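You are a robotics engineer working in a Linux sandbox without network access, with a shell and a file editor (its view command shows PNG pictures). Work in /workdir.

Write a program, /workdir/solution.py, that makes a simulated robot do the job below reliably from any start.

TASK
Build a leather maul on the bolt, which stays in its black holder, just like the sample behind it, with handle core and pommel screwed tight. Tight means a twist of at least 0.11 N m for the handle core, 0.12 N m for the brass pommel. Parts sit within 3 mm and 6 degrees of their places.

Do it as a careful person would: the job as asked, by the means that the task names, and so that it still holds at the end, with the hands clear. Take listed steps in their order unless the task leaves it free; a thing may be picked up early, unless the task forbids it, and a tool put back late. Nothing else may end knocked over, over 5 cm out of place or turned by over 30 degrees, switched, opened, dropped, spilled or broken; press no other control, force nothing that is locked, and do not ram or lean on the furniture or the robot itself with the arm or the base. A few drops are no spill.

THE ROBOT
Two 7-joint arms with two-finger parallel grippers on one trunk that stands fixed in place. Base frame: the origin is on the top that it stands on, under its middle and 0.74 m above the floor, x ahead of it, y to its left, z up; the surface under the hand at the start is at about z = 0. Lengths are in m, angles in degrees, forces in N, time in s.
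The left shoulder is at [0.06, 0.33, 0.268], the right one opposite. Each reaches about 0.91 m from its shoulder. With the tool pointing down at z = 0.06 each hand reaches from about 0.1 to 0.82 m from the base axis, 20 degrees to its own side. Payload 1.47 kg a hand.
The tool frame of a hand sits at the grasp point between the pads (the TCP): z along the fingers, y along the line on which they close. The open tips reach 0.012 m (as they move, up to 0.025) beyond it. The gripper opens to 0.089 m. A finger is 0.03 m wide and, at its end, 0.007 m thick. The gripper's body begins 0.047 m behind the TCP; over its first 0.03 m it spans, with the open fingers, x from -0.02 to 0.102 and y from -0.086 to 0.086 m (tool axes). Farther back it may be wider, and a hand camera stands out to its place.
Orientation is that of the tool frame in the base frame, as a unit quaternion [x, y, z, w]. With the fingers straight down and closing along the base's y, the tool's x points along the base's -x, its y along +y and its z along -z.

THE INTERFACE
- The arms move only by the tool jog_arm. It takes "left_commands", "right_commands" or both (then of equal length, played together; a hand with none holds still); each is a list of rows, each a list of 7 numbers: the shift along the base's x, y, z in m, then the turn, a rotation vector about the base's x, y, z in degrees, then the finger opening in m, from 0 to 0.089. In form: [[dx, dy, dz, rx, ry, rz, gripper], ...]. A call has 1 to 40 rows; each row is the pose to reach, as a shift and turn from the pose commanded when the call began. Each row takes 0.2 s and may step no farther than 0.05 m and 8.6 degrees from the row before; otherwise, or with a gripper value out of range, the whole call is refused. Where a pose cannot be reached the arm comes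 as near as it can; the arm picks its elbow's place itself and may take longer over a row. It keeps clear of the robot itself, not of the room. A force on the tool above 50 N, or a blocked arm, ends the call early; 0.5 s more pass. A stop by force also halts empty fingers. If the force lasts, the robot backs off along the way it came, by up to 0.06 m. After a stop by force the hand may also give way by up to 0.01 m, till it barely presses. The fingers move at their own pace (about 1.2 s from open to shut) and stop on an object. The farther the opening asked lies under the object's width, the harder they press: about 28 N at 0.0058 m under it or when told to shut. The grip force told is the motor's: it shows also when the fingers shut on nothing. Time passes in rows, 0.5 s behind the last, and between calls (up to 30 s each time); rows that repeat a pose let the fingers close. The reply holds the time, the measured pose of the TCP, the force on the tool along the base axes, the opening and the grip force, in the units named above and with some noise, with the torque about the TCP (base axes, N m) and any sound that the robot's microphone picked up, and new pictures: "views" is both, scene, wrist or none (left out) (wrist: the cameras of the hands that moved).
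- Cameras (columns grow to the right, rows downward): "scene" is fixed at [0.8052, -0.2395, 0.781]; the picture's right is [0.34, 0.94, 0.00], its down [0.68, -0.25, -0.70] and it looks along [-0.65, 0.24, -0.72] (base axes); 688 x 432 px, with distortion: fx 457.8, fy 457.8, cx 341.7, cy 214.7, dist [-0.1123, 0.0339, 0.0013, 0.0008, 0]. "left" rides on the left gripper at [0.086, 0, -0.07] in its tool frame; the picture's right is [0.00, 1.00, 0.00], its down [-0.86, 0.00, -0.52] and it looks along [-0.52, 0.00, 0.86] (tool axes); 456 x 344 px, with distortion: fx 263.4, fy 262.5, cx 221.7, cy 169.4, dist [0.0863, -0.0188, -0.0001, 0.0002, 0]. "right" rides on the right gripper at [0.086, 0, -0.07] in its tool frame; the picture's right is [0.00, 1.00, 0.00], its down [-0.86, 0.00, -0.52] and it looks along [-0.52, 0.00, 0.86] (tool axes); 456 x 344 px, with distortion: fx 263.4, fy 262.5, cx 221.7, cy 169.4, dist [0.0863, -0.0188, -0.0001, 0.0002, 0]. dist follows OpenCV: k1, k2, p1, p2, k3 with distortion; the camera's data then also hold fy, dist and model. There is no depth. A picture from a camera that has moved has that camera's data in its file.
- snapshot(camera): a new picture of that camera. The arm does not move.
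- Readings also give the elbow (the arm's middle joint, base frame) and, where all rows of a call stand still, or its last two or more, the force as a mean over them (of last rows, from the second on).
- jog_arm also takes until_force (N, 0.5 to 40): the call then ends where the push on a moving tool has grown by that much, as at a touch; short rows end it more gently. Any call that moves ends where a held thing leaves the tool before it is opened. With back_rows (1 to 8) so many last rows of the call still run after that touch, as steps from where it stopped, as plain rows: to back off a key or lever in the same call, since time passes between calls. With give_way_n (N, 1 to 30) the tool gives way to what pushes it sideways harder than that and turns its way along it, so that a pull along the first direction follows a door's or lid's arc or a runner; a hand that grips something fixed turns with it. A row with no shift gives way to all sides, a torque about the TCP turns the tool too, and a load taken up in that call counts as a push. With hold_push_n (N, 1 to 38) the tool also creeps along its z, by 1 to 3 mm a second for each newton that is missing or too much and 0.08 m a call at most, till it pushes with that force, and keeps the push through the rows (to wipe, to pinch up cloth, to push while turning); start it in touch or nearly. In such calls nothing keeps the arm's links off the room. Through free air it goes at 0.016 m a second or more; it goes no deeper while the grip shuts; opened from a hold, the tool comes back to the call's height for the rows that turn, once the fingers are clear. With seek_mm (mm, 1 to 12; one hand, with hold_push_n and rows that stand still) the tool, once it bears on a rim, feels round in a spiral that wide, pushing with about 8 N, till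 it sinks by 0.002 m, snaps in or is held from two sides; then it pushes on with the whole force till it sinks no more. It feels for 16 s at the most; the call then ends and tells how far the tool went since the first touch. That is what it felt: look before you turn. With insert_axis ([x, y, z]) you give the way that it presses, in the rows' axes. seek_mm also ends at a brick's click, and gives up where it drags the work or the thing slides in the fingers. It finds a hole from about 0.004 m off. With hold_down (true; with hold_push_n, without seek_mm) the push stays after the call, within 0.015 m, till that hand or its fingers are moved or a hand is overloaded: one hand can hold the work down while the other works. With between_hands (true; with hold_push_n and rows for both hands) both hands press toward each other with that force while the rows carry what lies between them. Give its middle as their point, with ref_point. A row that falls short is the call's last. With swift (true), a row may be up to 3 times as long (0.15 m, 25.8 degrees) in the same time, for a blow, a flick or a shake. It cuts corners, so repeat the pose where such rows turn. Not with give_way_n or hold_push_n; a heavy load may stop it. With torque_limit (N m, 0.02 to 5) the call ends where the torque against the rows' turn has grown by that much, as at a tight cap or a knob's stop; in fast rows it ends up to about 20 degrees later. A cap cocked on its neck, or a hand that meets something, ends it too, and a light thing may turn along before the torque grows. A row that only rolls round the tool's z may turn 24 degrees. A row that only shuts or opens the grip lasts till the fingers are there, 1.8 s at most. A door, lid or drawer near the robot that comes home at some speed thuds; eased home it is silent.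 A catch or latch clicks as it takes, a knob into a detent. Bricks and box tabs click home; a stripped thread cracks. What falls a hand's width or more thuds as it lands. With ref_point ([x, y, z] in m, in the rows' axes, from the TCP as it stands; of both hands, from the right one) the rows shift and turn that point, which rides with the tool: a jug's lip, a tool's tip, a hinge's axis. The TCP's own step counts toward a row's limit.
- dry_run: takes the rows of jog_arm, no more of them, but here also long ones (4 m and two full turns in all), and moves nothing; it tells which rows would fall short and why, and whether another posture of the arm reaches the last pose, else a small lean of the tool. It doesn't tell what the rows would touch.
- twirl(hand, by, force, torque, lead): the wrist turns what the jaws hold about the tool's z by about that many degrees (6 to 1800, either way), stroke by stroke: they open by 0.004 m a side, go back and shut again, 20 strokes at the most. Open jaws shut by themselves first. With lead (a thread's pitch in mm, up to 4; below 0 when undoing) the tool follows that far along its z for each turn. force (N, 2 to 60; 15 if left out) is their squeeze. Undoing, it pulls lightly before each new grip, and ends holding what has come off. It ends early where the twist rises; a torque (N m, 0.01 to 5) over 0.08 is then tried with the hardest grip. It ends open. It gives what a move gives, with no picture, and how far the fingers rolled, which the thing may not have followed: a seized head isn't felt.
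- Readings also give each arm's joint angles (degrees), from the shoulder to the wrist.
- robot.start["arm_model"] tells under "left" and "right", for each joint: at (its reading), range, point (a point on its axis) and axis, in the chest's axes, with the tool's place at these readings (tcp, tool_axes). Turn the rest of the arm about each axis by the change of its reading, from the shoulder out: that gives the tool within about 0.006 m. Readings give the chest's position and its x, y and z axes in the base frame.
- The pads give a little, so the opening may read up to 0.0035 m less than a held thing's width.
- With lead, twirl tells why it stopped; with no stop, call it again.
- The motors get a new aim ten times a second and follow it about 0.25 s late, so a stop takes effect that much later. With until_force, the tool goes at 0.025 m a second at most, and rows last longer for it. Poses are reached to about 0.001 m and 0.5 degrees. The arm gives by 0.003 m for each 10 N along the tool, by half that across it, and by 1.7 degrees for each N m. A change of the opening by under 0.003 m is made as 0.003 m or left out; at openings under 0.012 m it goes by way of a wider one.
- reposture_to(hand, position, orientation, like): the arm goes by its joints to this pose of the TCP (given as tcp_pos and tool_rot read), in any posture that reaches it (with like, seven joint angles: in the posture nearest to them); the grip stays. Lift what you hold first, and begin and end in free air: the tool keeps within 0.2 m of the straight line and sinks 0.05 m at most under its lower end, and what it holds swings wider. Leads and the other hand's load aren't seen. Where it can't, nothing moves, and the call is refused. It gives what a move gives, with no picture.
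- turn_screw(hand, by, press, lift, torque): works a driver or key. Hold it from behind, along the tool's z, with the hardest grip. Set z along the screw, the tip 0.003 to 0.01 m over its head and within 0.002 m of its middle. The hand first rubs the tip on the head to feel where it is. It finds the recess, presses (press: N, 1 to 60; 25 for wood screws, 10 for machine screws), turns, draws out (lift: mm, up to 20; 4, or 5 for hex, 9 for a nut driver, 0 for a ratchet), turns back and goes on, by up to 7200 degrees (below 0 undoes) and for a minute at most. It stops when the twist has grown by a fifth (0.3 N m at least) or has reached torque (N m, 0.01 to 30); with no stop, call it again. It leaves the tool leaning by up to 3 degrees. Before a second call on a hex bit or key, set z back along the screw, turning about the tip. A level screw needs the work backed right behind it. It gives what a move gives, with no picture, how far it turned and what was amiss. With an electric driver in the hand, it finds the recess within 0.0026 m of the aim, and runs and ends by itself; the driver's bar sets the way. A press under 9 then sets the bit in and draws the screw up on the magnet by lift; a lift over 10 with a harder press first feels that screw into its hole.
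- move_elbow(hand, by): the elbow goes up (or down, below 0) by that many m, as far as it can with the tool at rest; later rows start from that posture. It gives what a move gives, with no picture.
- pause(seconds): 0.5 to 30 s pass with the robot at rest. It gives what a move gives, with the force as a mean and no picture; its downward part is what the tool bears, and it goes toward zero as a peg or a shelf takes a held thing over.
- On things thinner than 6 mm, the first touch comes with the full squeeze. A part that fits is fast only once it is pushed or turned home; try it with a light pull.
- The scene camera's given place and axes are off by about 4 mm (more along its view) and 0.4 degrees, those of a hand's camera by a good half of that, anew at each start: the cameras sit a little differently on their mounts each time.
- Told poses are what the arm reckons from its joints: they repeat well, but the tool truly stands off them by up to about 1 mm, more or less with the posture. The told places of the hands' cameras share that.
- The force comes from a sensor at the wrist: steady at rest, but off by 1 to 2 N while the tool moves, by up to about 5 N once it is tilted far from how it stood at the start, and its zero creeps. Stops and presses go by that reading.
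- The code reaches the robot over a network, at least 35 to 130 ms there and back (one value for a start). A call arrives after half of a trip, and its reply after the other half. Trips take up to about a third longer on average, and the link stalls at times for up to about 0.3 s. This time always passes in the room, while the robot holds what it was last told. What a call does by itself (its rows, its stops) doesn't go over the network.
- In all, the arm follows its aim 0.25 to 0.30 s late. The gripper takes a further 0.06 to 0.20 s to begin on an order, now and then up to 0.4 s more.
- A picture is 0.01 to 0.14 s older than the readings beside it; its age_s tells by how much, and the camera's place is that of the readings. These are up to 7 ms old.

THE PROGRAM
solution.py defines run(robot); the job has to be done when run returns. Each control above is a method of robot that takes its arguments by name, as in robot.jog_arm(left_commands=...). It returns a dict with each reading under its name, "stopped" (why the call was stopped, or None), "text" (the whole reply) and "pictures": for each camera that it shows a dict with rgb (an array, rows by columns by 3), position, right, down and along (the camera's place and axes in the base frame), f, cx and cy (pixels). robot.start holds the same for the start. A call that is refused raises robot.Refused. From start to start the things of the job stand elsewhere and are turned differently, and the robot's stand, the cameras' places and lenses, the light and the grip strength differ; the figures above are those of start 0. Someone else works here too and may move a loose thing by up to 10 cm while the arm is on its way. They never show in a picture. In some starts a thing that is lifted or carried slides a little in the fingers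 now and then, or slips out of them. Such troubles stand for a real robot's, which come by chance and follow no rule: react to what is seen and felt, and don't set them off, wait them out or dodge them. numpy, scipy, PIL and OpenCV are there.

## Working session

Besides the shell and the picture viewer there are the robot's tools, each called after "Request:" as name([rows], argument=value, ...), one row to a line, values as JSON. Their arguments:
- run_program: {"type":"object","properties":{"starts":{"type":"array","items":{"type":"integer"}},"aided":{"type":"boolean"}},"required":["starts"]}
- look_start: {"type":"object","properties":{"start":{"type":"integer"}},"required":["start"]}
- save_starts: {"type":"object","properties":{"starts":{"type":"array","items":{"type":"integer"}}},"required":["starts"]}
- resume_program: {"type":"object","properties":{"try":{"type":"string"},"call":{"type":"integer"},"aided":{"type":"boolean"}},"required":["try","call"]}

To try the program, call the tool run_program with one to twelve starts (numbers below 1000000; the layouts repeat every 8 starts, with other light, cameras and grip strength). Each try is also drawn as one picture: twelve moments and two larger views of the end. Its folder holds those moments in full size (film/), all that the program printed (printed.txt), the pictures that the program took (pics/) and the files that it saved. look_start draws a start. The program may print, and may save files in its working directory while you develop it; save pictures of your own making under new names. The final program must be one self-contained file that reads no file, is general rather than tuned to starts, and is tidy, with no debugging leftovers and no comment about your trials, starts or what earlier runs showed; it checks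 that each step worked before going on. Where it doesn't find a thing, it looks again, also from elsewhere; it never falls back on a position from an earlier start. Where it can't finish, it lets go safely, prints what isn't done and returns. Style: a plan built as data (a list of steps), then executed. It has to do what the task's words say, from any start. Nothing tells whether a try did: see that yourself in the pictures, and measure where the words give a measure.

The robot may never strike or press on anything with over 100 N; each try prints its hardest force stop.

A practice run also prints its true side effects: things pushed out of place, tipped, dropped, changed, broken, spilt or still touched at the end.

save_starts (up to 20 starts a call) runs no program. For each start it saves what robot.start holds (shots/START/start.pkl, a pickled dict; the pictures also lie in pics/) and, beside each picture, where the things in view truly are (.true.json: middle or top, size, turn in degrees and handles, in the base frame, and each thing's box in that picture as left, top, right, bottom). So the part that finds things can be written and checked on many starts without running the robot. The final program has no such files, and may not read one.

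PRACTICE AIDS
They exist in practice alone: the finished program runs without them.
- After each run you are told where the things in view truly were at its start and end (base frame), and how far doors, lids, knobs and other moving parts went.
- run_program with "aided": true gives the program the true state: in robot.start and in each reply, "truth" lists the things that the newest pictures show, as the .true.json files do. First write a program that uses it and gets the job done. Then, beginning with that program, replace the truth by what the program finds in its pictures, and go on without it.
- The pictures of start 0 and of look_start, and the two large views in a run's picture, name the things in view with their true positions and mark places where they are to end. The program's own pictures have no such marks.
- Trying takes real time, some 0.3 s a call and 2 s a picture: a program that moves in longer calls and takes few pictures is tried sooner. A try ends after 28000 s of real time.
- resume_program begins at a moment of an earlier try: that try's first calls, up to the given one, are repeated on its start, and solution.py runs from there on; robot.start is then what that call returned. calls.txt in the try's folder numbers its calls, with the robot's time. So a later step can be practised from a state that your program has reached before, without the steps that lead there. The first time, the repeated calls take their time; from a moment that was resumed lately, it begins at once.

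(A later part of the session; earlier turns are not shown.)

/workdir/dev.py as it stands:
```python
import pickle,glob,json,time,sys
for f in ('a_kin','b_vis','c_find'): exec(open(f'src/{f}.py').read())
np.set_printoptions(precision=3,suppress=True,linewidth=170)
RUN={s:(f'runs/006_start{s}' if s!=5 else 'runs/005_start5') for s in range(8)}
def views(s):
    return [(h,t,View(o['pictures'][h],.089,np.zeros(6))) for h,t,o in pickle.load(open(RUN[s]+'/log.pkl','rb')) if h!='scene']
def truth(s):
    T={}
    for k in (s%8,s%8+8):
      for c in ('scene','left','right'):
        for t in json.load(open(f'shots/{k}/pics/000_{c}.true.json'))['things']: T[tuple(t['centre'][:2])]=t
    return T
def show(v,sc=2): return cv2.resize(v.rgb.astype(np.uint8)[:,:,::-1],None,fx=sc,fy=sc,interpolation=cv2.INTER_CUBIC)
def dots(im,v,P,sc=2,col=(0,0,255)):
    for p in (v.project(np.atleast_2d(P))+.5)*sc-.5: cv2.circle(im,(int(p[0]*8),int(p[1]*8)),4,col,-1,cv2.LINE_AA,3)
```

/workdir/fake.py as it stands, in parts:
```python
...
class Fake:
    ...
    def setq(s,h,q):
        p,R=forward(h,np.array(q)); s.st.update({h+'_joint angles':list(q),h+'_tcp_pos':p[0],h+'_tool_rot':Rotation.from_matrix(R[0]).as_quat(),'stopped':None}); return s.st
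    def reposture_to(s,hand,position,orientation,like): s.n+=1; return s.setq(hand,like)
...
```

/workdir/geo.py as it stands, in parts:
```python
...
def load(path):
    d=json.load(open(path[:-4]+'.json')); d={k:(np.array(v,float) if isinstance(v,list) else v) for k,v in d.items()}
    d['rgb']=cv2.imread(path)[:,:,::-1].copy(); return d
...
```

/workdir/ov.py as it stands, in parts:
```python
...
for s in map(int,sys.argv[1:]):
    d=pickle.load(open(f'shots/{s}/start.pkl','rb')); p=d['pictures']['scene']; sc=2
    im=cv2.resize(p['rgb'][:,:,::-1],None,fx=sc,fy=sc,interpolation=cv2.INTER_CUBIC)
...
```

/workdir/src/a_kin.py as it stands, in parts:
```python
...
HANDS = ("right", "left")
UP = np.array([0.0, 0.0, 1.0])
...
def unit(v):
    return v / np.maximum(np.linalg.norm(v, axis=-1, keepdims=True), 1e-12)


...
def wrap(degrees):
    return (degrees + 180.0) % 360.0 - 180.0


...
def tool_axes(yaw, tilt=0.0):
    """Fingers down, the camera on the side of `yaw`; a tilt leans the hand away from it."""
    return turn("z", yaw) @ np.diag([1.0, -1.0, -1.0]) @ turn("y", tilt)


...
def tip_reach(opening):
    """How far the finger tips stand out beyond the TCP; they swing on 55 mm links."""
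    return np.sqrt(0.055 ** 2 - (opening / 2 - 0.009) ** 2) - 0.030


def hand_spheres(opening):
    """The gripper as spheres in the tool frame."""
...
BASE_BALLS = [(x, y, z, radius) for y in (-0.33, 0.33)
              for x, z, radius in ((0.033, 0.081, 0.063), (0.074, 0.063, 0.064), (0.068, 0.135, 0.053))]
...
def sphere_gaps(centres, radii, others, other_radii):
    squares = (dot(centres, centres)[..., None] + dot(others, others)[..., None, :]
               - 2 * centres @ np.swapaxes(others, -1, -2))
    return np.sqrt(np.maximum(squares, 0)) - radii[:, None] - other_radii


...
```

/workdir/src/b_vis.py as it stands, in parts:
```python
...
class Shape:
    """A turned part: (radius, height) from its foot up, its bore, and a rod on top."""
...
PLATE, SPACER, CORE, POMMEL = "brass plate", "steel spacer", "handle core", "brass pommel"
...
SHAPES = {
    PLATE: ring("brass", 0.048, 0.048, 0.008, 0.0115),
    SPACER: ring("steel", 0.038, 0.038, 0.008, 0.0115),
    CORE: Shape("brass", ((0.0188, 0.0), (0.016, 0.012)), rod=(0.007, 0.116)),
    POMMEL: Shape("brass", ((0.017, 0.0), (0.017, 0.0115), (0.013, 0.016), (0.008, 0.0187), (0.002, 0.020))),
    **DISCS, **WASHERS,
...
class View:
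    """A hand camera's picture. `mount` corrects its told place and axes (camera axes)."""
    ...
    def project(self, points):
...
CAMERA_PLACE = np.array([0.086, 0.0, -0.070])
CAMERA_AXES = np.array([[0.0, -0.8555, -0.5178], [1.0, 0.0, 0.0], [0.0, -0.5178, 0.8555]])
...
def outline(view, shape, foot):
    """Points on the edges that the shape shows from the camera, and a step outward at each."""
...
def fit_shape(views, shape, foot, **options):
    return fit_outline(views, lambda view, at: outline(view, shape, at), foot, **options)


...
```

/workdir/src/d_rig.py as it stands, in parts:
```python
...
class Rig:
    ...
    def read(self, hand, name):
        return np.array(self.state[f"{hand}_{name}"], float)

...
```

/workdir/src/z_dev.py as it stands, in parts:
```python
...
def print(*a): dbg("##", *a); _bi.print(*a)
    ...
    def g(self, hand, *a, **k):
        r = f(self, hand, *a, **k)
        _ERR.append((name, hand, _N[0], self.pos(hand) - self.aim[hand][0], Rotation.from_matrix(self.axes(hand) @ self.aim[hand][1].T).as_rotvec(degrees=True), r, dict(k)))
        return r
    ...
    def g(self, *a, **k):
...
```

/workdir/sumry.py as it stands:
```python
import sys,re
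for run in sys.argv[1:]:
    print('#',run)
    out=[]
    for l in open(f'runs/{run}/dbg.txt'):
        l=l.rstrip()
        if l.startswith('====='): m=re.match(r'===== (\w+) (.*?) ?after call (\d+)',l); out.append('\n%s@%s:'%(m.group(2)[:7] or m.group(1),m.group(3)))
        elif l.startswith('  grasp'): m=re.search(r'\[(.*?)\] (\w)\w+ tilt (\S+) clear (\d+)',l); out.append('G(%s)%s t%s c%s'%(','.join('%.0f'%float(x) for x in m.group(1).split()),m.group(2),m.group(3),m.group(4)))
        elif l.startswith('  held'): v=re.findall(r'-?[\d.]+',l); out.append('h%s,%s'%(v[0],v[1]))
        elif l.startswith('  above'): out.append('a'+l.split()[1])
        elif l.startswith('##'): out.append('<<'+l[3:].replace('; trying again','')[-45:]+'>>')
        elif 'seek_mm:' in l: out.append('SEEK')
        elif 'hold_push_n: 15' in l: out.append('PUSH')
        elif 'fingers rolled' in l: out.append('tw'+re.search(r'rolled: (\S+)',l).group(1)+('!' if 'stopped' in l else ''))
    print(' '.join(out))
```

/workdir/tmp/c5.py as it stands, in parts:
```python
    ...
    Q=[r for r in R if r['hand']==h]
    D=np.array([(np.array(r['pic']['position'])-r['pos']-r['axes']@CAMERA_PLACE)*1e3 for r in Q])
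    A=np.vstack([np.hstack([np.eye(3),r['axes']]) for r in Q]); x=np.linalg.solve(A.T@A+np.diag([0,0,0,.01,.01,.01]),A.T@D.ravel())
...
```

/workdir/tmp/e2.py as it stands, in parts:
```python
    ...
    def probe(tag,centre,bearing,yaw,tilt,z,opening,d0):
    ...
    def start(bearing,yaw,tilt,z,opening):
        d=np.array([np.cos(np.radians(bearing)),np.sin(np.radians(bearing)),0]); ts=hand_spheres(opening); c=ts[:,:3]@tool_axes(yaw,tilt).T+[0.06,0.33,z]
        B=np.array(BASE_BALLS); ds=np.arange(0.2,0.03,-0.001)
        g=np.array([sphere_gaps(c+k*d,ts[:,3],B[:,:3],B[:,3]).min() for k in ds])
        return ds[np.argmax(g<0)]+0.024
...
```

```bash
cd /workdir && grep -E "^A|^\[" runs/015_start3/dbg.txt; cat > tmp/g2.py <<'E'
exec(open('src/a_kin.py').read())
import pickle,collections
np.set_printoptions(precision=1,suppress=True,linewidth=200)
P=[dict(p,opening=0.044) for p in pickle.load(open('runs/012_start0/probe.pkl','rb')) if p['tag']=='L']+pickle.load(open('runs/013_start0/probe.pkl','rb'))+pickle.load(open('runs/015_start3/probe.pkl','rb'))
print(collections.Counter((p['tag'],p['why'] and p['why'][-6:],p['k'] is not None and p['k']>0) for p in P))
P=[p for p in P if p['d'] is not None and p['k']>0 and p['why'].endswith('body')]
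B=np.array(BASE_BALLS[3:])
for p in P:
    d=np.array([np.cos(np.radians(p['bearing'])),np.sin(np.radians(p['bearing'])),0])
    p['pos']=np.array([*p['centre'],p['z']])+(p['d']+0.001)*d; p['ax']=tool_axes(p['yaw'],p['tilt'])
    ts=hand_spheres(p['opening']); g=sphere_gaps(p['pos']+ts[:,:3]@p['ax'].T,ts[:,3],B[:,:3],B[:,3]); p['g']=g.min(); p['i']=np.argmin(g.min(1))
for t in 'ANP':
    print(t,np.percentile([p['g']*1e3 for p in P if p['tag']==t],[0,10,50,90,100]))
if __name__=='__main__':
  for p in sorted([p for p in P if p['tag'] in 'N'],key=lambda p:p['z'])[::3]: print(p['bearing'],wrap(p['yaw']-p['bearing']),p['tilt'],p['z'],'%.0f'%(p['d']*1e3),'%.1f'%(p['g']*1e3),hand_spheres(.046)[p['i']]*1e3)
E
python3 tmp/g2.py
```

```text
[139.7 -15.9 -65.9 116.4  -0.   56.4 132.9]
A -78 -80 -30 0.015 0.046 d0 89 d 73 16 the arm would meet the robot's body 0.004
A -78 -80 -40 0.015 0.046 d0 87 d 87 0 the arm would meet the robot's body 0.049
A -78 -80 -30 0.03 0.046 d0 97 d 82 15 the arm would meet the robot's body 0.004
A -78 -80 -40 0.03 0.046 d0 100 d 83 17 the arm would meet the robot's body 0.004
A -78 -80 -30 0.0475 0.046 d0 106 d 91 15 the arm would meet the robot's body 0.004
A -78 -80 -40 0.0475 0.046 d0 109 d 94 15 the arm would meet the robot's body 0.003
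A -78 -80 -30 0.06 0.046 d0 110 d 91 19 the arm would meet the robot's body 0.004
A -78 -80 -40 0.06 0.046 d0 112 d 94 18 the arm would meet the robot's body 0.003
A -78 -80 -30 0.075 0.046 d0 112 d 91 21 the arm would meet the robot's body 0.004
A -78 -80 -40 0.075 0.046 d0 113 d 93 20 the arm would meet the robot's body 0.004
[129.8 -14.4 -56.1 118.9  -0.   53.1 -37.2]
A -78 105 50 0.015 0.046 d0 100 d 72 28 the arm would meet the robot's body 0.003
A -78 105 60 0.015 0.046 d0 97 d 70 27 the arm would meet the robot's body 0.003
A -78 105 50 0.03 0.046 d0 106 d 90 16 the arm would meet the robot's body 0.004
A -78 105 60 0.03 0.046 d0 109 d 92 17 the arm would meet the robot's body 0.004
A -78 105 50 0.0475 0.046 d0 114 d 96 18 the arm would meet the robot's body 0.003
A -78 105 60 0.0475 0.046 d0 115 d 96 19 the arm would meet the robot's body 0.004
A -78 105 50 0.06 0.046 d0 117 d 96 21 joint 1, 2 at its end (1 is at the shoulder) 0.003
A -78 105 60 0.06 0.046 d0 117 d 96 21 the arm would meet the robot's body 0.004
A -78 105 50 0.075 0.046 d0 116 d 97 19 joint 1, 2 at its end (1 is at the shoulder) 0.004
A -78 105 60 0.075 0.046 d0 116 d 96 20 the arm would meet the robot's body 0.004
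Counter({('R', 's body', True): 173, ('N', 's body', True): 77, ('P', 's body', True): 59, ('R', 'er arm', True): 33, ('L', 's body', True): 25, ('A', 's body', True): 17, ('O', 's body', True): 15, ('B', 's body', True): 15, ('L', 'er arm', True): 14, ('N', 's body', False): 13, ('P', 'ulder)', True): 8, ('R', 's body', False): 4, ('B', 's body', False): 3, ('P', 's body', False): 3, ('L', 'er arm', False): 2, ('A', 'ulder)', True): 2, ('L', 'etched', False): 1, ('R', 'er arm', False): 1, ('A', 's body', False): 1})
A [-3.6  1.3  5.9  8.3  8.6]
N [-0.4  4.2  7.5  9.5 13.1]
P [-5.  -0.1  6.  11.  12. ]
-84 13.0 -16 0.013 92 4.6 [ -41.    0. -100.   25.]
-78 -20.0 -27 0.017 79 10.0 [ -41.    0. -100.   25.]
-72 3.0 -16 0.019 90 -0.4 [ -41.    0. -100.   25.]
-36 5.0 -33 0.021 88 8.2 [ -9.  -28.    7.2   7. ]
-48 15.0 -42 0.021 91 6.1 [-11.5 -26.5  19.2   4. ]
-60 -29.0 -41 0.022 86 4.7 [-11.5  26.5  19.2   4. ]
-52 14.0 -25 0.023 92 7.9 [ -8.  -30.   -8.8   9. ]
-46 7.0 -17 0.025 95 2.9 [ -41.    0. -100.   25.]
-73 8.0 -44 0.026 87 5.4 [-11.5 -26.5  19.2   4. ]
-73 5.0 -31 0.027 85 7.9 [ -9.  -28.    7.2   7. ]
-55 -15.0 -15 0.029 95 0.2 [ -41.    0. -100.   25.]
-83 -16.0 -26 0.031 86 13.1 [-9.  28.   7.2  7. ]
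-36 -16.0 -37 0.032 96 7.8 [-11.5  26.5  19.2   4. ]
-60 0.0 -19 0.033 88 1.3 [ -41.    0. -100.   25.]
-86 13.0 -42 0.034 93 7.5 [-11.5 -26.5  19.2   4. ]
-40 1.0 -20 0.036 94 7.2 [ -41.    0. -100.   25.]
-66 10.0 -44 0.038 101 9.5 [-11.5 -26.5  19.2   4. ]
-46 -8.0 -15 0.041 96 1.1 [ -41.    0. -100.   25.]
-45 -27.0 -15 0.042 99 5.3 [ -41.    0. -100.   25.]
-71 18.0 -31 0.045 102 9.2 [-11.5 -26.5  19.2   4. ]
-57 19.0 -23 0.047 104 9.7 [-11.5 -26.5  19.2   4. ]
-69 -3.0 -18 0.049 90 5.3 [ -41.    0. -100.   25.]
-77 -16.0 -31 0.051 92 7.4 [-11.5  26.5  19.2   4. ]
-83 7.0 -42 0.054 97 6.2 [-11.5 -26.5  19.2   4. ]
-62 2.0 -30 0.057 98 7.1 [-11.5 -26.5  19.2   4. ]
-58 2.0 -30 0.058 98 6.2 [-11.5 -26.5  19.2   4. ]
```

```bash
cd /workdir && cat > tmp/g3.py <<'E'
__name__='x'
exec(open('tmp/g2.py').read())
POS=np.array([p['pos'] for p in P]); AX=np.array([p['ax'] for p in P]); OP=np.array([p['opening'] for p in P]); TIP=tip_reach(OP); TAG=np.array([p['tag'] for p in P])
def model(x,nb,nf):
    B=x[:4*nb].reshape(nb,4)+[0.06,0.33,0,0]; F=x[4*nb:4*nb+3*nf].reshape(nf,3); M=x[4*nb+3*nf:].reshape(-1,4)
    n=len(P); S=[]
    for y,z,r in F:
        for s in (-1,1): S.append(np.c_[np.zeros(n),s*(OP/2+y),TIP+z,np.full(n,r)])
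    for m in M:
        for s in (-1,1): S.append(np.tile(m*[1,s,1,1],(n,1)))
    S=np.stack(S,1); C=POS[:,None]+np.einsum('nij,nkj->nki',AX,S[...,:3])
    g=np.linalg.norm(C[:,:,None]-B[:,:3],axis=3)-S[...,3:]-B[:,3]
    return g
rng=np.random.default_rng(0)
M0=np.array([(0,0.03,-0.067,0.028),(0,0.02,-0.10,0.034),(-0.041,0,-0.11,0.025),(0.087,0,-0.072,0.022)])
for nb,nf in ((3,2),(4,2),(4,3),(5,2)):
    best=None
    for k in range(10):
        B0=np.c_[rng.uniform(-.03,.03,nb),rng.uniform(-.02,.02,nb),np.linspace(0.03,0.14,nb)+rng.normal(0,.015,nb),np.full(nb,.055)]
        F0=np.array([(0.005,-0.012,0.018),(0.016,-0.045,0.018),(0.008,-0.028,0.016)])[:nf]
        x0=np.r_[B0.ravel(),F0.ravel(),M0.ravel()]
        w=np.r_[np.full(4*nb,0.02),np.full(3*nf,0.1),np.full(M0.size,0.2)]
        def f(x): return np.r_[model(x,nb,nf).min((1,2)),(x-x0)*w]*1e3
        o=least_squares(f,x0,loss='soft_l1',f_scale=1,max_nfev=40)
        if best is None or o.cost<best.cost: best=o
    g=model(best.x,nb,nf); e=g.min((1,2))*1e3; x=best.x*1e3
    print(nb,nf,'cost %.0f'%best.cost,np.percentile(e,[0,2,10,50,90,98,100]),'NP',np.percentile(e[np.isin(TAG,list('ANP'))],[0,10,90,100]))
    print(x[:4*nb].reshape(nb,4).tolist().__repr__() and x[:4*nb].reshape(nb,4),x[4*nb:4*nb+3*nf].reshape(nf,3),x[4*nb+3*nf:].reshape(-1,4),np.bincount(g.min(2).argmin(1)//2),np.bincount(g.min(1).argmin(1)),sep='\n')
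E
time python3 tmp/g3.py
```

```text
Counter({('R', 's body', True): 173, ('N', 's body', True): 77, ('P', 's body', True): 59, ('R', 'er arm', True): 33, ('L', 's body', True): 25, ('A', 's body', True): 17, ('O', 's body', True): 15, ('B', 's body', True): 15, ('L', 'er arm', True): 14, ('N', 's body', False): 13, ('P', 'ulder)', True): 8, ('R', 's body', False): 4, ('B', 's body', False): 3, ('P', 's body', False): 3, ('L', 'er arm', False): 2, ('A', 'ulder)', True): 2, ('L', 'etched', False): 1, ('R', 'er arm', False): 1, ('A', 's body', False): 1})
A [-3.6  1.3  5.9  8.3  8.6]
N [-0.4  4.2  7.5  9.5 13.1]
P [-5.  -0.1  6.  11.  12. ]
3 2 cost 376 [-10.2  -5.9  -2.7   0.    2.    3.8   5.7] NP [-10.2  -2.6   2.3   5.7]
[[-25.1  11.7  66.7  74. ]
 [ 17.1  -0.4  64.8  60.2]
 [ -8.2  23.7 136.9  81.1]]
[[  1.5 -13.7  27.2]
 [ 40.5 -68.2  14.2]]
[[  3.7  32.3 -62.2  33.6]
 [  8.4  38.8 -91.2  39. ]
 [-42.4   9.  -87.6  21.3]
 [ 98.    6.8 -82.   15.5]]
[180  77   8   9  49  58]
[ 22 250 109]
4 2 cost 352 [-9.7 -6.2 -2.2  0.   1.9  3.5  5.9] NP [-9.7 -2.3  2.4  5.9]
[[ 18.3  -2.4  64.9  56.9]
 [-16.1  38.8  77.6 100.5]
 [ 12.8   0.4 133.8  51.1]
 [-15.7  28.2 146.5  85.1]]
[[  1.4 -14.2  28.7]
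 [ 39.6 -67.3  16. ]]
[[   2.5   34.8  -69.2   35.1]
 [  -0.    20.  -100.    34. ]
 [ -37.9    9.3  -85.9   24.7]
 [ 101.8    6.7  -81.1   12.8]]
[181  87   9   0  46  58]
[239  58  61  23]
4 3 cost 330 [-9.6 -5.3 -2.   0.   1.9  3.7  5.7] NP [-9.6 -2.6  2.8  5.7]
[[ 17.8  -1.7  65.4  59.2]
 [-24.8  13.   67.6  76. ]
 [  5.7   6.3 130.8  60.8]
 [-15.3  27.7 146.5  85.5]]
[[  1.7 -12.8  26.6]
 [ 41.  -68.   13.4]
 [ -0.2 -33.2  27.2]]
[[ -0.3  31.  -62.3  30.2]
 [  9.9  31.4 -86.4  41.5]
 [-42.9  10.3 -88.4  19.1]
 [101.6  -8.  -79.4  10.8]]
[158  78  37   6   8  38  56]
[257  27  80  17]
5 2 cost 324 [-10.2  -6.   -1.9  -0.    1.9   3.9   5.9] NP [-10.2  -2.6   2.3   5.7]
[[ 17.6  -1.2  64.   55.9]
 [-24.1  11.6  66.7  70.8]
 [  9.3   4.7 144.5  53.2]
 [  0.6  14.2 112.8  66. ]
 [-13.8  19.4 149.1  74. ]]
[[  1.3 -13.8  30.3]
 [ 39.5 -67.6  18.5]]
[[  -0.1   36.   -75.3   36.8]
 [   0.    20.  -100.    34. ]
 [ -41.4  -10.3  -84.    22.7]
 [ 100.7    7.5  -82.4   16.3]]
[182  90   6   0  45  58]
[246  26  33  58  18]
real	2m27.376s
user	3m55.500s
sys	0m21.610s
```

```bash
cd /workdir && cat > tmp/p1.py <<'E'
exec(open('dev.py').read()); exec(open('src/d_rig.py').read())
np.set_printoptions(precision=1)
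TRUE={0:None,1:None,2:(0.038,0.226),3:(0.077,0.251)}
ims=[]
for s in range(4):
  R=pickle.load(open(f'runs/014_start{s}/views.pkl','rb')); k=0
  for r in R:
    if len(r['built'])<19 or r['by'] not in('take','close_on'): continue
    p=[f for n,f in r['parts'] if n==POMMEL]
    if not p: continue
    v=View(r['pic'],r['gap'],r['mount'],r['wood']); sh=SHAPES[POMMEL]
    f=fit_shape([v],sh,p[0],reaches=(6,4,2,1.5))
    print(s,r['n'],r['by'],r['hand'],p[0]*1e3,f.foot*1e3,'%.2f %.2f %.2f'%(f.score,f.seen,f.swell*1e3),'elev %.0f'%np.degrees(np.arcsin(unit(v.pos-f.foot)[2])))
    k+=1
    if k>4: continue
    c=v.project(f.foot+0.01*UP); sc=3; im=show(v,sc); dots(im,v,outline(v,sh,f.foot)[0],sc)
    im=cv2.copyMakeBorder(im,200,200,200,200,0); x,y=(c*sc+200).astype(int); ims.append(im[y-150:y+150,x-150:x+150])
while len(ims)%4: ims.append(ims[0]*0)
cv2.imwrite('tmp/m.png',np.vstack([np.hstack(ims[i:i+4]) for i in range(0,len(ims),4)]))
E
python3 tmp/p1.py
```

```text
0 483 take right [ 42.3 222.9   0. ] [ 41.8 223.1   0. ] 0.41 1.00 -0.66 elev 64
0 485 close_on right [ 42.3 222.9   0. ] [ 41.8 222.7   0. ] 0.51 1.00 -0.41 elev 49
0 501 take right [160. 180.   0.] [160.1 179.8   0. ] 0.28 1.00 -1.04 elev 70
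0 503 close_on right [160. 180.   0.] [159.6 180.3   0. ] 0.38 1.00 -0.50 elev 59
1 710 take right [ 97.9 206.1   0. ] [ 97.1 206.6   0. ] 0.48 1.00 -0.55 elev 69
1 712 close_on right [ 97.1 206.6   0. ] [ 97.2 206.7   0. ] 0.39 1.00 -0.46 elev 58
3 563 take right [ 77.2 250.5   0. ] [ 76.9 249.6   0. ] 0.55 1.00 -0.36 elev 54
3 565 close_on right [ 76.9 249.6   0. ] [ 77.7 249.6   0. ] 0.48 1.00 -0.43 elev 34
3 581 take left [ 77.7 249.6   0. ] [ 75.2 251.2   0. ] 0.47 0.92 -0.49 elev 47
3 583 close_on left [ 75.2 251.2   0. ] [ 75.5 249.1   0. ] 0.22 1.00 -0.72 elev 25
3 605 take right [ 77.2 251.1   0. ] [ 77.3 249.8   0. ] 0.47 1.00 -0.48 elev 54
3 607 close_on right [ 77.3 249.8   0. ] [ 77.1 249.9   0. ] 0.46 1.00 -0.41 elev 34
3 622 take left [ 77.1 249.9   0. ] [ 75.2 250.8   0. ] 0.41 0.88 -0.56 elev 47
3 624 close_on left [ 77.1 249.9   0. ] [ 75.3 249.7   0. ] 0.23 1.00 -0.74 elev 25
3 643 take right [ 77.1 251.    0. ] [ 77.  249.8   0. ] 0.41 1.00 -0.51 elev 54
3 645 close_on right [ 77.1 251.    0. ] [ 77.1 249.3   0. ] 0.39 1.00 -0.52 elev 34
3 660 take left [ 77.1 249.3   0. ] [ 75.1 251.3   0. ] 0.46 1.00 -0.49 elev 47
3 662 close_on left [ 75.1 251.3   0. ] [ 75.4 249.5   0. ] 0.25 1.00 -0.71 elev 25
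3 683 take right [ 76.8 251.4   0. ] [ 76.7 250.4   0. ] 0.33 0.58 -0.69 elev 49
3 685 close_on right [ 76.8 251.4   0. ] [ 76.7 249.    0. ] 0.30 1.00 -0.66 elev 25
3 698 take right [ 76.1 251.4   0. ] [ 77.  249.9   0. ] 0.51 1.00 -0.41 elev 55
3 700 close_on right [ 77.  249.9   0. ] [ 76.9 250.1   0. ] 0.45 1.00 -0.45 elev 34
```

View /workdir/tmp/m.png

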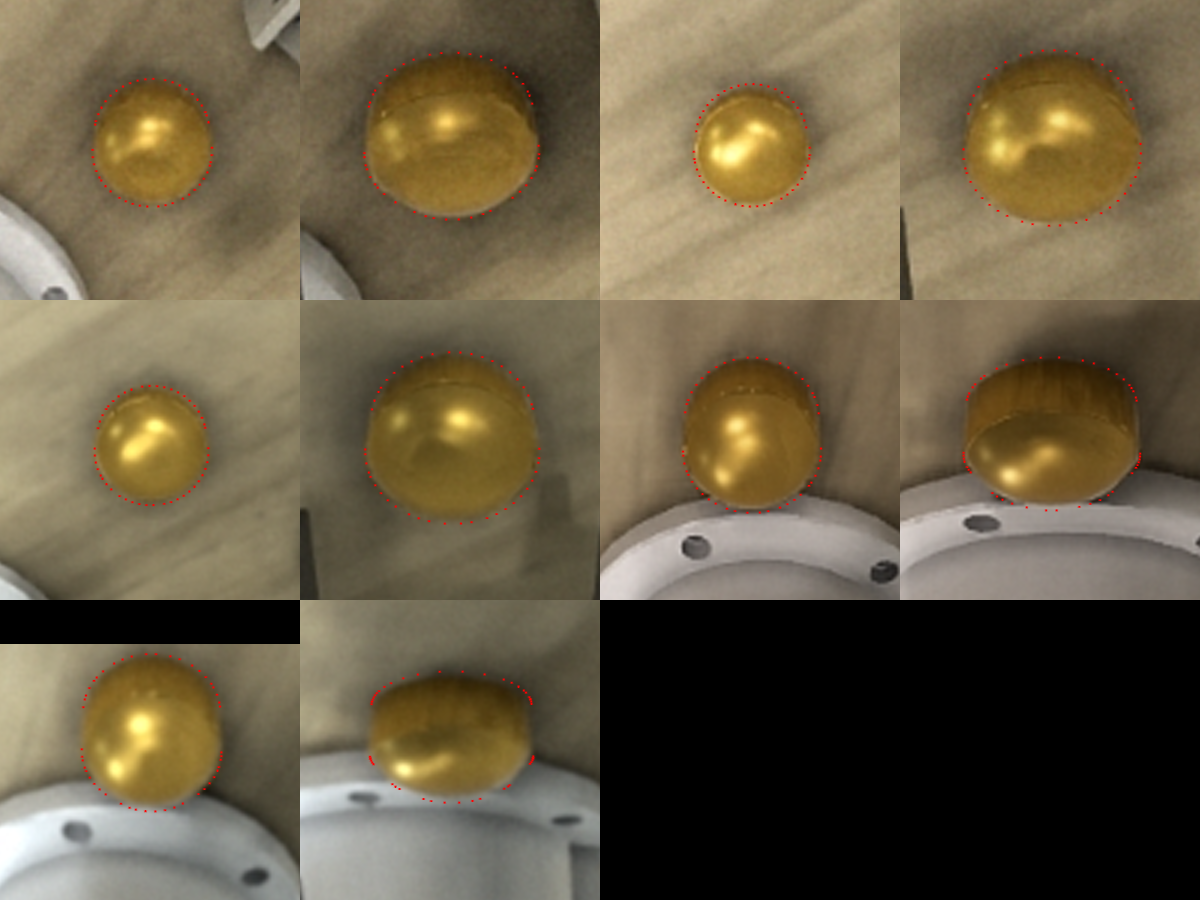

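```bash
cd /workdir && cat > tmp/p2.py <<'E'
exec(open('dev.py').read()); exec(open('src/d_rig.py').read())
np.set_printoptions(precision=1)
D=[]
for s in range(4):
  R=pickle.load(open(f'runs/014_start{s}/views.pkl','rb')); k=0
  for r in R:
    if len(r['built'])<19 or r['by'] not in('take','close_on'): continue
    p=[f for n,f in r['parts'] if n==POMMEL]
    if p and r['n']!=683 and r['n']<640 or (p and s<3): D.append((View(r['pic'],r['gap'],r['mount'],r['wood']),p[0]))
def mk(r0,r,h,H):
    return Shape('brass',((r0,0),(r,h))+tuple((r*np.cos(a),h+(H-h)*np.sin(a)) for a in np.radians([25,45,65,85])))
def ev(*a):
    F=[fit_shape([v],mk(*a),p,reaches=(6,4,2,1.5)) for v,p in D]; return np.mean([f.score for f in F]),F
x=np.array([.0165,.0165,.012,.018]); best=ev(*x)[0]
for st in (.001,.0005,.00025):
  for it in range(3):
    for i in range(4):
        for sg in (-1,1):
            y=x.copy(); y[i]+=sg*st; e=ev(*y)[0]
            if e>best: best,x=e,y
  print(x*1e3,best)
for f in ev(*x)[1]: print(f.foot*1e3,'%.2f %.2f'%(f.score,f.swell*1e3))
print(np.array(mk(*x).profile)*1e3)
E
python3 tmp/p2.py; grep -E "^[0-9]+ .*(jog_a|twirl)" runs/014_start1/dbg.txt | tail -14 | cut -c1-220
```

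```text
[15.5 16.5 12.  17. ] 0.6847831578142802
[15.5 16.5 12.  16.5] 0.6854579312291114
[15.8 16.5 12.  16.5] 0.6893491076239359
[ 42.3 222.5   0. ] 0.67 -0.19
[ 42.3 222.2   0. ] 0.73 0.09
[160.5 179.4   0. ] 0.68 -0.41
[160.2 180.    0. ] 0.71 -0.01
[ 97.6 206.    0. ] 0.60 -0.23
[ 98.  206.4   0. ] 0.65 -0.07
[ 77.3 248.7   0. ] 0.72 0.09
[ 77.9 249.1   0. ] 0.65 0.09
[ 75.5 250.4   0. ] 0.74 -0.01
[ 75.7 250.    0. ] 0.68 -0.03
[ 77.5 249.    0. ] 0.74 0.03
[ 77.3 249.4   0. ] 0.67 0.08
[ 75.5 250.1   0. ] 0.71 -0.04
[ 75.5 250.2   0. ] 0.69 -0.02
[[15.8  0. ]
 [16.5 12. ]
 [15.  13.9]
 [11.7 15.2]
 [ 7.  16.1]
 [ 1.4 16.5]]
701 1200.1 jog_a l [224.3  -1.2 302.7] [ 61 -21   2 126   1  75  -7] F [ 0.4  0.4 -0.2] T [-3.  8. -4.] g 44.4 {n: 4, d: [0.0, 0.0, 61.4, 0.0, 0.0, 0.0, 44.0]} 
702 1201.4 jog_a r [ 468.1 -564.9  391.5] [  86    0 -116   90    0   90    0] F [ 0.4  0.4 -0.6] T [-5.  6.  2.] g 44.4 {n: 2, d: [0.0, 0.0, 0.0, 0.0, 0.0, 0.0, 46.0]} 
713 1219.2 jog_a r [ 97.1 206.3  49.8] [ 84  27   2 112  -1  41 117] F [ 0.4  0.3 -0.5] T [-4.  7.  2.] g 44.4 {until_force: 6, n: 1, d: [-0.8, 0.5, -16.0, 0.0, -0.0, -0.0, 46.0]} 
714 1221.4 jog_a r [ 96.9 206.   25.7] [ 84  30   2 113  -1  38 117] F [ 0.3  0.5 -0.7] T [-7.  5.  2.] g 44.4 {until_force: 6, n: 8, d: [0.0, 0.0, -24.0, -0.0, 0.0, -0.0, 46.0]} 
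715 1223.6 jog_a r [ 97.  206.1  25.9] [ 84  30   2 113  -1  38 117] F [ 0.3  0.3 -0.5] T [-5.  4.  2.] g 33.6 {n: 2, d: [0.0, 0.0, 0.0, 0.0, 0.0, 0.0, 26.0]} 
717 1225.2 jog_a r [ 97.8 205.9  66.2] [ 84  25   2 112  -1  43 117] F [ 0.  -0.2 -1.3] T [3. 0. 1.] g 33.6 {n: 4, d: [0.8, -0.5, 40.0, 0.0, 0.0, 0.0, 26.0]} 
723 1234.6 jog_a r [224.1  -0.2 271.6] [  63  -21    0  131    0   70 -107] F [ 0.4  0.9 -1.5] T [-12.   5.   2.] g 33.6 {n: 2, d: [-0.0, 0.0, -33.0, 0.0, -0.0, 0.0, 26.0]} 
724 1239.1 jog_a r [224.5  -0.5 256.7] [  63  -21    1  133    0   68 -107] F [ 0.4  0.6 -0.4] T [-12.   2.   2.] g 33.6 {until_force: 4, n: 21, d: [0.0, 0.0, -20.0, 0.0, 0.0, 0.0, 26.0]} stopped in row 19 (right hand): 
726 1241.9 jog_a r [223.8   0.1 255.7] [ 29 -24  30 133  13  69  82] F [-0.3  0.4  4. ] T [-19.   9.   5.] g 33.6 {hold_push_n: 5, torque_limit: 0.1, n: 10, d: [0.0, 0.0, 0.0, 0.0, 0.0, -200.0, 26.0]} 
728 1282.1 twirl r [224.4  -1.2 253.4] [ 32 -23  27 133  11  69  24] F [ 0.4 -0.1 -0.5] T [1. 5. 2.] g 51.2 {by: 480, torque: 0.18, lead: np.float64(1.5)} 
729 1313.8 twirl r [223.6  -0.5 251.3] [  8 -32  47 132  23  72 134] F [ 0.5  0.3 -0.9] T [-5.  8.  2.] g 50.8 {by: 480, torque: 0.18, lead: np.float64(1.5)} 
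730 1350.1 twirl r [224.   -0.  249.6] [ 31 -23  28 133  11  68  28] F [ 0.1  0.  -0.9] T [-1.  1.  1.] g 50.4 {by: 480, torque: 0.18, lead: np.float64(1.5)} the twist at the wrist rose to the torque asked for
731 1363.1 twirl r [224.1   0.3 249.4] [ 29 -23  30 133  12  68  38] F [ 0.5  0.4 -1. ] T [-7.  8.  2.] g 50.4 {by: 60, torque: 0.2, lead: np.float64(1.5)} the twist at the wrist rose to the torque asked for
733 1364.5 jog_a r [223.6  -0.  301.1] [ 29 -25  29 126  12  77  38] F [ 0.5 -0.1 -0.9] T [0. 8. 1.] g 50.4 {n: 3, d: [0.0, 0.0, 52.2, 0.0, 0.0, 0.0, 50.4]} 
```

```bash
cd /workdir && cat > tmp/c6.py <<'E'
exec(open('dev.py').read())
np.set_printoptions(precision=2)
for s in range(4):
  R=pickle.load(open(f'runs/014_start{s}/views.pkl','rb'))
  for h in HANDS:
    Q=[r for r in R if r['hand']==h]
    CA=np.array([np.column_stack([r['pic'][k] for k in('right','down','along')]) for r in Q]); TA=np.array([r['axes'] for r in Q])
    rv=Rotation.from_matrix(np.swapaxes(TA,1,2)@CA@CAMERA_AXES.T).as_rotvec(degrees=True)
    M=Rotation.from_matrix(np.swapaxes(TA,1,2)@CA).mean().as_matrix(); T2=CA@M.T
    D=np.array([(np.array(r['pic']['position'])-r['pos']-t@CAMERA_PLACE)*1e3 for r,t in zip(Q,T2)])
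    A=np.vstack([np.hstack([np.eye(3),t]) for t in T2]); x=np.linalg.solve(A.T@A+np.diag([0,0,0,.001,.001,.001]),A.T@D.ravel())
    print(s,h,len(Q),'rot',rv.mean(0),rv.std(0),'base',x[:3],'tool',x[3:],'res',(D.ravel()-A@x).reshape(-1,3).std(0))
import glob
for s in range(16):
    st=pickle.load(open(f'shots/{s}/start.pkl','rb')); o=[]
    for h in HANDS:
        T=Rotation.from_quat(st[h+'_tool_rot']).as_matrix(); p=st['pictures'][h]; CA=np.column_stack([p[k] for k in('right','down','along')])
        o+=[T.T@(np.array(p['position'])-st[h+'_tcp_pos'])*1e3-CAMERA_PLACE*1e3,Rotation.from_matrix(T.T@CA@CAMERA_AXES.T).as_rotvec(degrees=True)]
    print(s,*o)
print(p.keys(),p['position'],p['right'],st['left_tcp_pos'],st['left_tool_rot'])
E
python3 tmp/c6.py
```

```text
0 right 61 rot [ 0.01  0.08 -0.02] [0.05 0.08 0.06] base [ 0.19 -0.04 -0.63] tool [-0.38 -0.01 -0.52] res [0.18 0.18 0.23]
0 left 52 rot [ 0.    0.03 -0.02] [0.07 0.07 0.05] base [ 1.2   0.16 -0.26] tool [-0.35  0.02 -0.72] res [0.18 0.19 0.21]
1 right 48 rot [ 0.05  0.04 -0.05] [0.07 0.06 0.07] base [-0.15  0.08 -1.53] tool [-0.36  0.11 -1.23] res [0.25 0.2  0.27]
1 left 103 rot [ 0.01  0.04 -0.05] [0.06 0.06 0.05] base [-0.72 -1.36 -0.6 ] tool [-0.38  0.02 -1.05] res [0.2  0.21 0.21]
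2 right 67 rot [-0.06  0.05 -0.  ] [0.06 0.07 0.05] base [-0.01  0.09 -0.46] tool [-0.31 -0.01 -0.32] res [0.18 0.19 0.27]
2 left 46 rot [-0.07  0.06 -0.01] [0.07 0.07 0.08] base [-0.62  1.07  2.14] tool [-0.35 -0.06  1.69] res [0.19 0.17 0.26]
3 right 82 rot [-0.01  0.05 -0.06] [0.04 0.05 0.05] base [-0.12  0.2  -0.58] tool [-0.36  0.03 -0.34] res [0.16 0.16 0.21]
3 left 60 rot [-0.02  0.05 -0.08] [0.06 0.05 0.05] base [-1.63  0.24  0.19] tool [-0.37 -0.03 -0.32] res [0.16 0.16 0.18]
0 [-0.3  0.  -0.1] [-0.01 -0.03 -0.01] [-1.6  0.3 -0.5] [-0.04  0.    0.07]
1 [-0.1  -0.11  0.4 ] [-0.09  0.03 -0.  ] [ 0.4 -1.5 -0.4] [-0.04  0.06 -0.04]
2 [-0.5  0.1  0.3] [ 0.1   0.07 -0.05] [-0.1   1.37 -0.3 ] [0.06 0.09 0.06]
3 [0.  0.2 0.4] [ 0.03 -0.   -0.05] [ 1.1   0.45 -0.8 ] [-0.01  0.06  0.01]
4 [-0.2  0.1  0.4] [ 0.04 -0.02  0.01] [ 1.24  0.5  -0.23] [ 0.06 -0.03 -0.  ]
5 [-0.54  0.    0.23] [ 0.06  0.08 -0.01] [ 0.54  1.2  -0.43] [-0.   -0.02 -0.01]
6 [-0.64 -0.16  0.33] [ 0.06  0.11 -0.08] [-1.58  1.17 -0.54] [ 0.06  0.1  -0.03]
7 [-0.   -0.17  0.3 ] [-0.06  0.14  0.04] [-0.56 -1.04 -0.43] [-0.06  0.05  0.03]
8 [-0.6  0.2  0.2] [0.06 0.03 0.01] [-1.1   1.27 -0.6 ] [-0.    0.09  0.04]
9 [ 0.   -0.06  0.4 ] [0.03 0.01 0.03] [ 0.4  -1.53 -0.3 ] [-0.02  0.03  0.1 ]
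10 [-0.  -0.2  0.5] [-0.01  0.    0.02] [ 0.46 -1.6  -0.47] [-0.04  0.04 -0.09]
11 [-0.3  -0.07  0.1 ] [ 0.02  0.09 -0.03] [-1.5   1.37 -0.4 ] [ 0.03  0.09 -0.  ]
12 [-0.24 -0.43  0.23] [-0.07  0.19  0.05] [-1.19 -1.22 -0.45] [ 0.04  0.18 -0.05]
13 [-0.1 -0.2  0.2] [-0.01  0.13 -0.05] [-2.   0.  -0.4] [ 0.01  0.15 -0.08]
14 [-0.1  -0.23  0.2 ] [-0.06  0.03  0.02] [-2.   -0.66 -0.9 ] [-0.05  0.11 -0.07]
15 [-0.44  0.3   0.53] [0.03 0.13 0.01] [ 0.76  1.   -0.27] [ 0.    0.05 -0.05]
dict_keys(['position', 'right', 'down', 'along', 'f', 'cx', 'cy', 'fy', 'dist', 'model', 'age_s', 'rgb']) [0.3  0.26 0.37] [-0.  1. -0.] [0.3853, 0.2555, 0.3015] [0.0, 1.0, 0.0, 0.001]
```

```bash
cd /workdir && python3 sumry.py 014_start1 | head -24; grep -n -B6 -A10 "slipped" runs/014_start1/dbg.txt | cut -c1-330 | head -40
```

```text
# 014_start1

brass p@44: G(147,-209)l t0 c20 h-0.1,1.1 h-1.4,2. <<the brass plate has slid in the fingers>> 
brass p@57: G(290,-220)l t0 c20 <<the fingers did not close on the brass plate>> 
brass p@75: G(288,-221)l t0 c20 <<te, or something near it, is not where it was>> 
brass p@77: G(209,-218)l t0 c20 h-0.8,1.7 h-0.8,2.3 a5.3 SEEK a4.4 SEEK a-0.5 
58 mm r@98: G(415,-109)l t0 c20 h0.3,1.7 h0.7,1.5 a-0.7 a-0.6 
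54 mm r@118: G(248,-117)l t0 c20 h-0.2,1.8 h0.6,1.9 a-0.4 a-0.4 
50 mm r@136: G(16,-236)l t-20 c14 h-0.7,-0.4 G(190,-200)l t0 c20 h0.2,-1.1 h0.1,-1.4 a-0.4 a1.0 
46 mm r@187: G(385,-26)l t0 c20 h-0.5,-1.3 h-1.4,-1.1 a0.4 a1.1 
42 mm r@205: G(332,-98)l t0 c20 h-0.3,-1.5 h-0.9,-1.1 a0.0 a1.1 
steel s@223: G(395,-204)l t0 c20 h-0.7,-1.3 <<l; the commanded pose is now the measured one>> 
steel s@236: <<e steel spacer has slipped out of the fingers>> 
steel s@238: G(346,-164)l t0 c20 h-0.3,-1.5 h-0.9,-1.4 a0.3 a0.9 
handle @256: G(49,-146)l t0 c20 h0.1,-0.7 h8.1,0.2 <<the handle core has slid in the fingers>> 
handle @271: G(380,-10)l t0 c20 h-0.,-0.3 h-0.3,0.6 a3.4 tw480.0 tw480.0 tw395.0! tw60.0 
black w@300: G(221,264)r t0 c20 h-0.3,-0.2 h0.1,0.1 a-0.0 a-0.3 
tan was@325: G(173,196)r t0 c20 h-0.2,0. h0.1,-0. a-0.3 a-0.1 
brown w@342: G(319,218)r t0 c20 h-0.5,-0.3 h-0.5,-0.3 a0.5 a-0.4 
brown w@361: G(92,93)r t0 c20 h-1.,0.9 h-0.1,0.6 a0.1 a0.3 
red was@380: G(340,129)r t0 c20 <<er, or something near it, is not where it was>> 
red was@383: G(339,124)r t0 c20 h-0.4,0.1 h0.4,0.2 a-0.0 a0.1 
tan was@400: G(301,54)l t0 c17 h-0.5,1.5 h1.,1.1 <<the tan washer has slid in the fingers>> 
tan was@422: <<refused: it found no way there; nothing moved>> 
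297-236 392.1 repos l [ 332.9 -143.9  199. ] [  55   16    6  102   -2   61 -152] F [ 0.3 -0.4  0.9] T [ 5.  7. -4.] g 30.0 {dq: 7} stopped (left hand): the held thing left the tool; the commanded pose is now the measured one
298-     > heard: thud | stopped (left hand): the held thing left the tool; the commanded pose is now the measured one
299-## the left arm was stopped: stopped (left hand): the held thing left the tool; the commanded pose is now the measured one; trying again
300-===== thread steel spacer after call 236 real 744
301-237 393.7 jog_a l [ 333.  -143.5  197.4] [  55   16    6  102   -2   62 -152] F [ 0.   0.1 -0.1] T [-1.  1. -4.] g 50.0 {n: 2, d: [0.0, 0.0, 0.0, 0.0, 0.0, 0.0, 50.0]} 
302-238 snap left
303:## the steel spacer has slipped out of the fingers; trying again
304-===== thread steel spacer after call 238 real 747
305-  grasp steel spacer [ 346.3 -163.7] left tilt 0 clear 20 [  60   35    0  104    0   41 -150]
306-239 395.2 repos l [ 346.  -163.7  161.4] [  55   23    5   98   -2   59 -149] F [ 0.2 -0.1 -0.2] T [ 2.  5. -3.] g 50.0 {dq: 5} 
307-240 snap left
308-241 396.8 repos l [ 345.7 -163.4   66.4] [  57   30    4  103   -3   46 -149] F [0.  0.3 0.1] T [-5.  2. -4.] g 50.0 {dq: 3} 
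309-242 snap left
310-243 399.0 jog_a l [ 346.8 -164.1   51.1] [  57   32    4  103   -3   45 -148] F [-0.1  0.  -0.2] T [ 1.  0. -4.] g 50.0 {until_force: 6, n: 1, d: [-0.0, -0.1, -16.0, -0.0, -0.0, 0.0, 50.0]} 
311-244 401.2 jog_a l [ 346.5 -164.    26.7] [  56   35    4  104   -3   42 -148] F [0. 0. 0.] T [ 0.  1. -3.] g 50.0 {until_force: 6, n: 8, d: [0.0, 0.0, -24.0, 0.0, 0.0, 0.0, 50.0]} 
312-245 403.2 jog_a l [ 346.5 -163.8   26.8] [  56   35    4  104   -3   42 -148] F [ 0.1  0.  -0.1] T [ 1.  3. -4.] g 37.7 {n: 2, d: [0.0, 0.0, 0.0, 0.0, 0.0, 0.0, 30.0]} 
313-246 snap left
```

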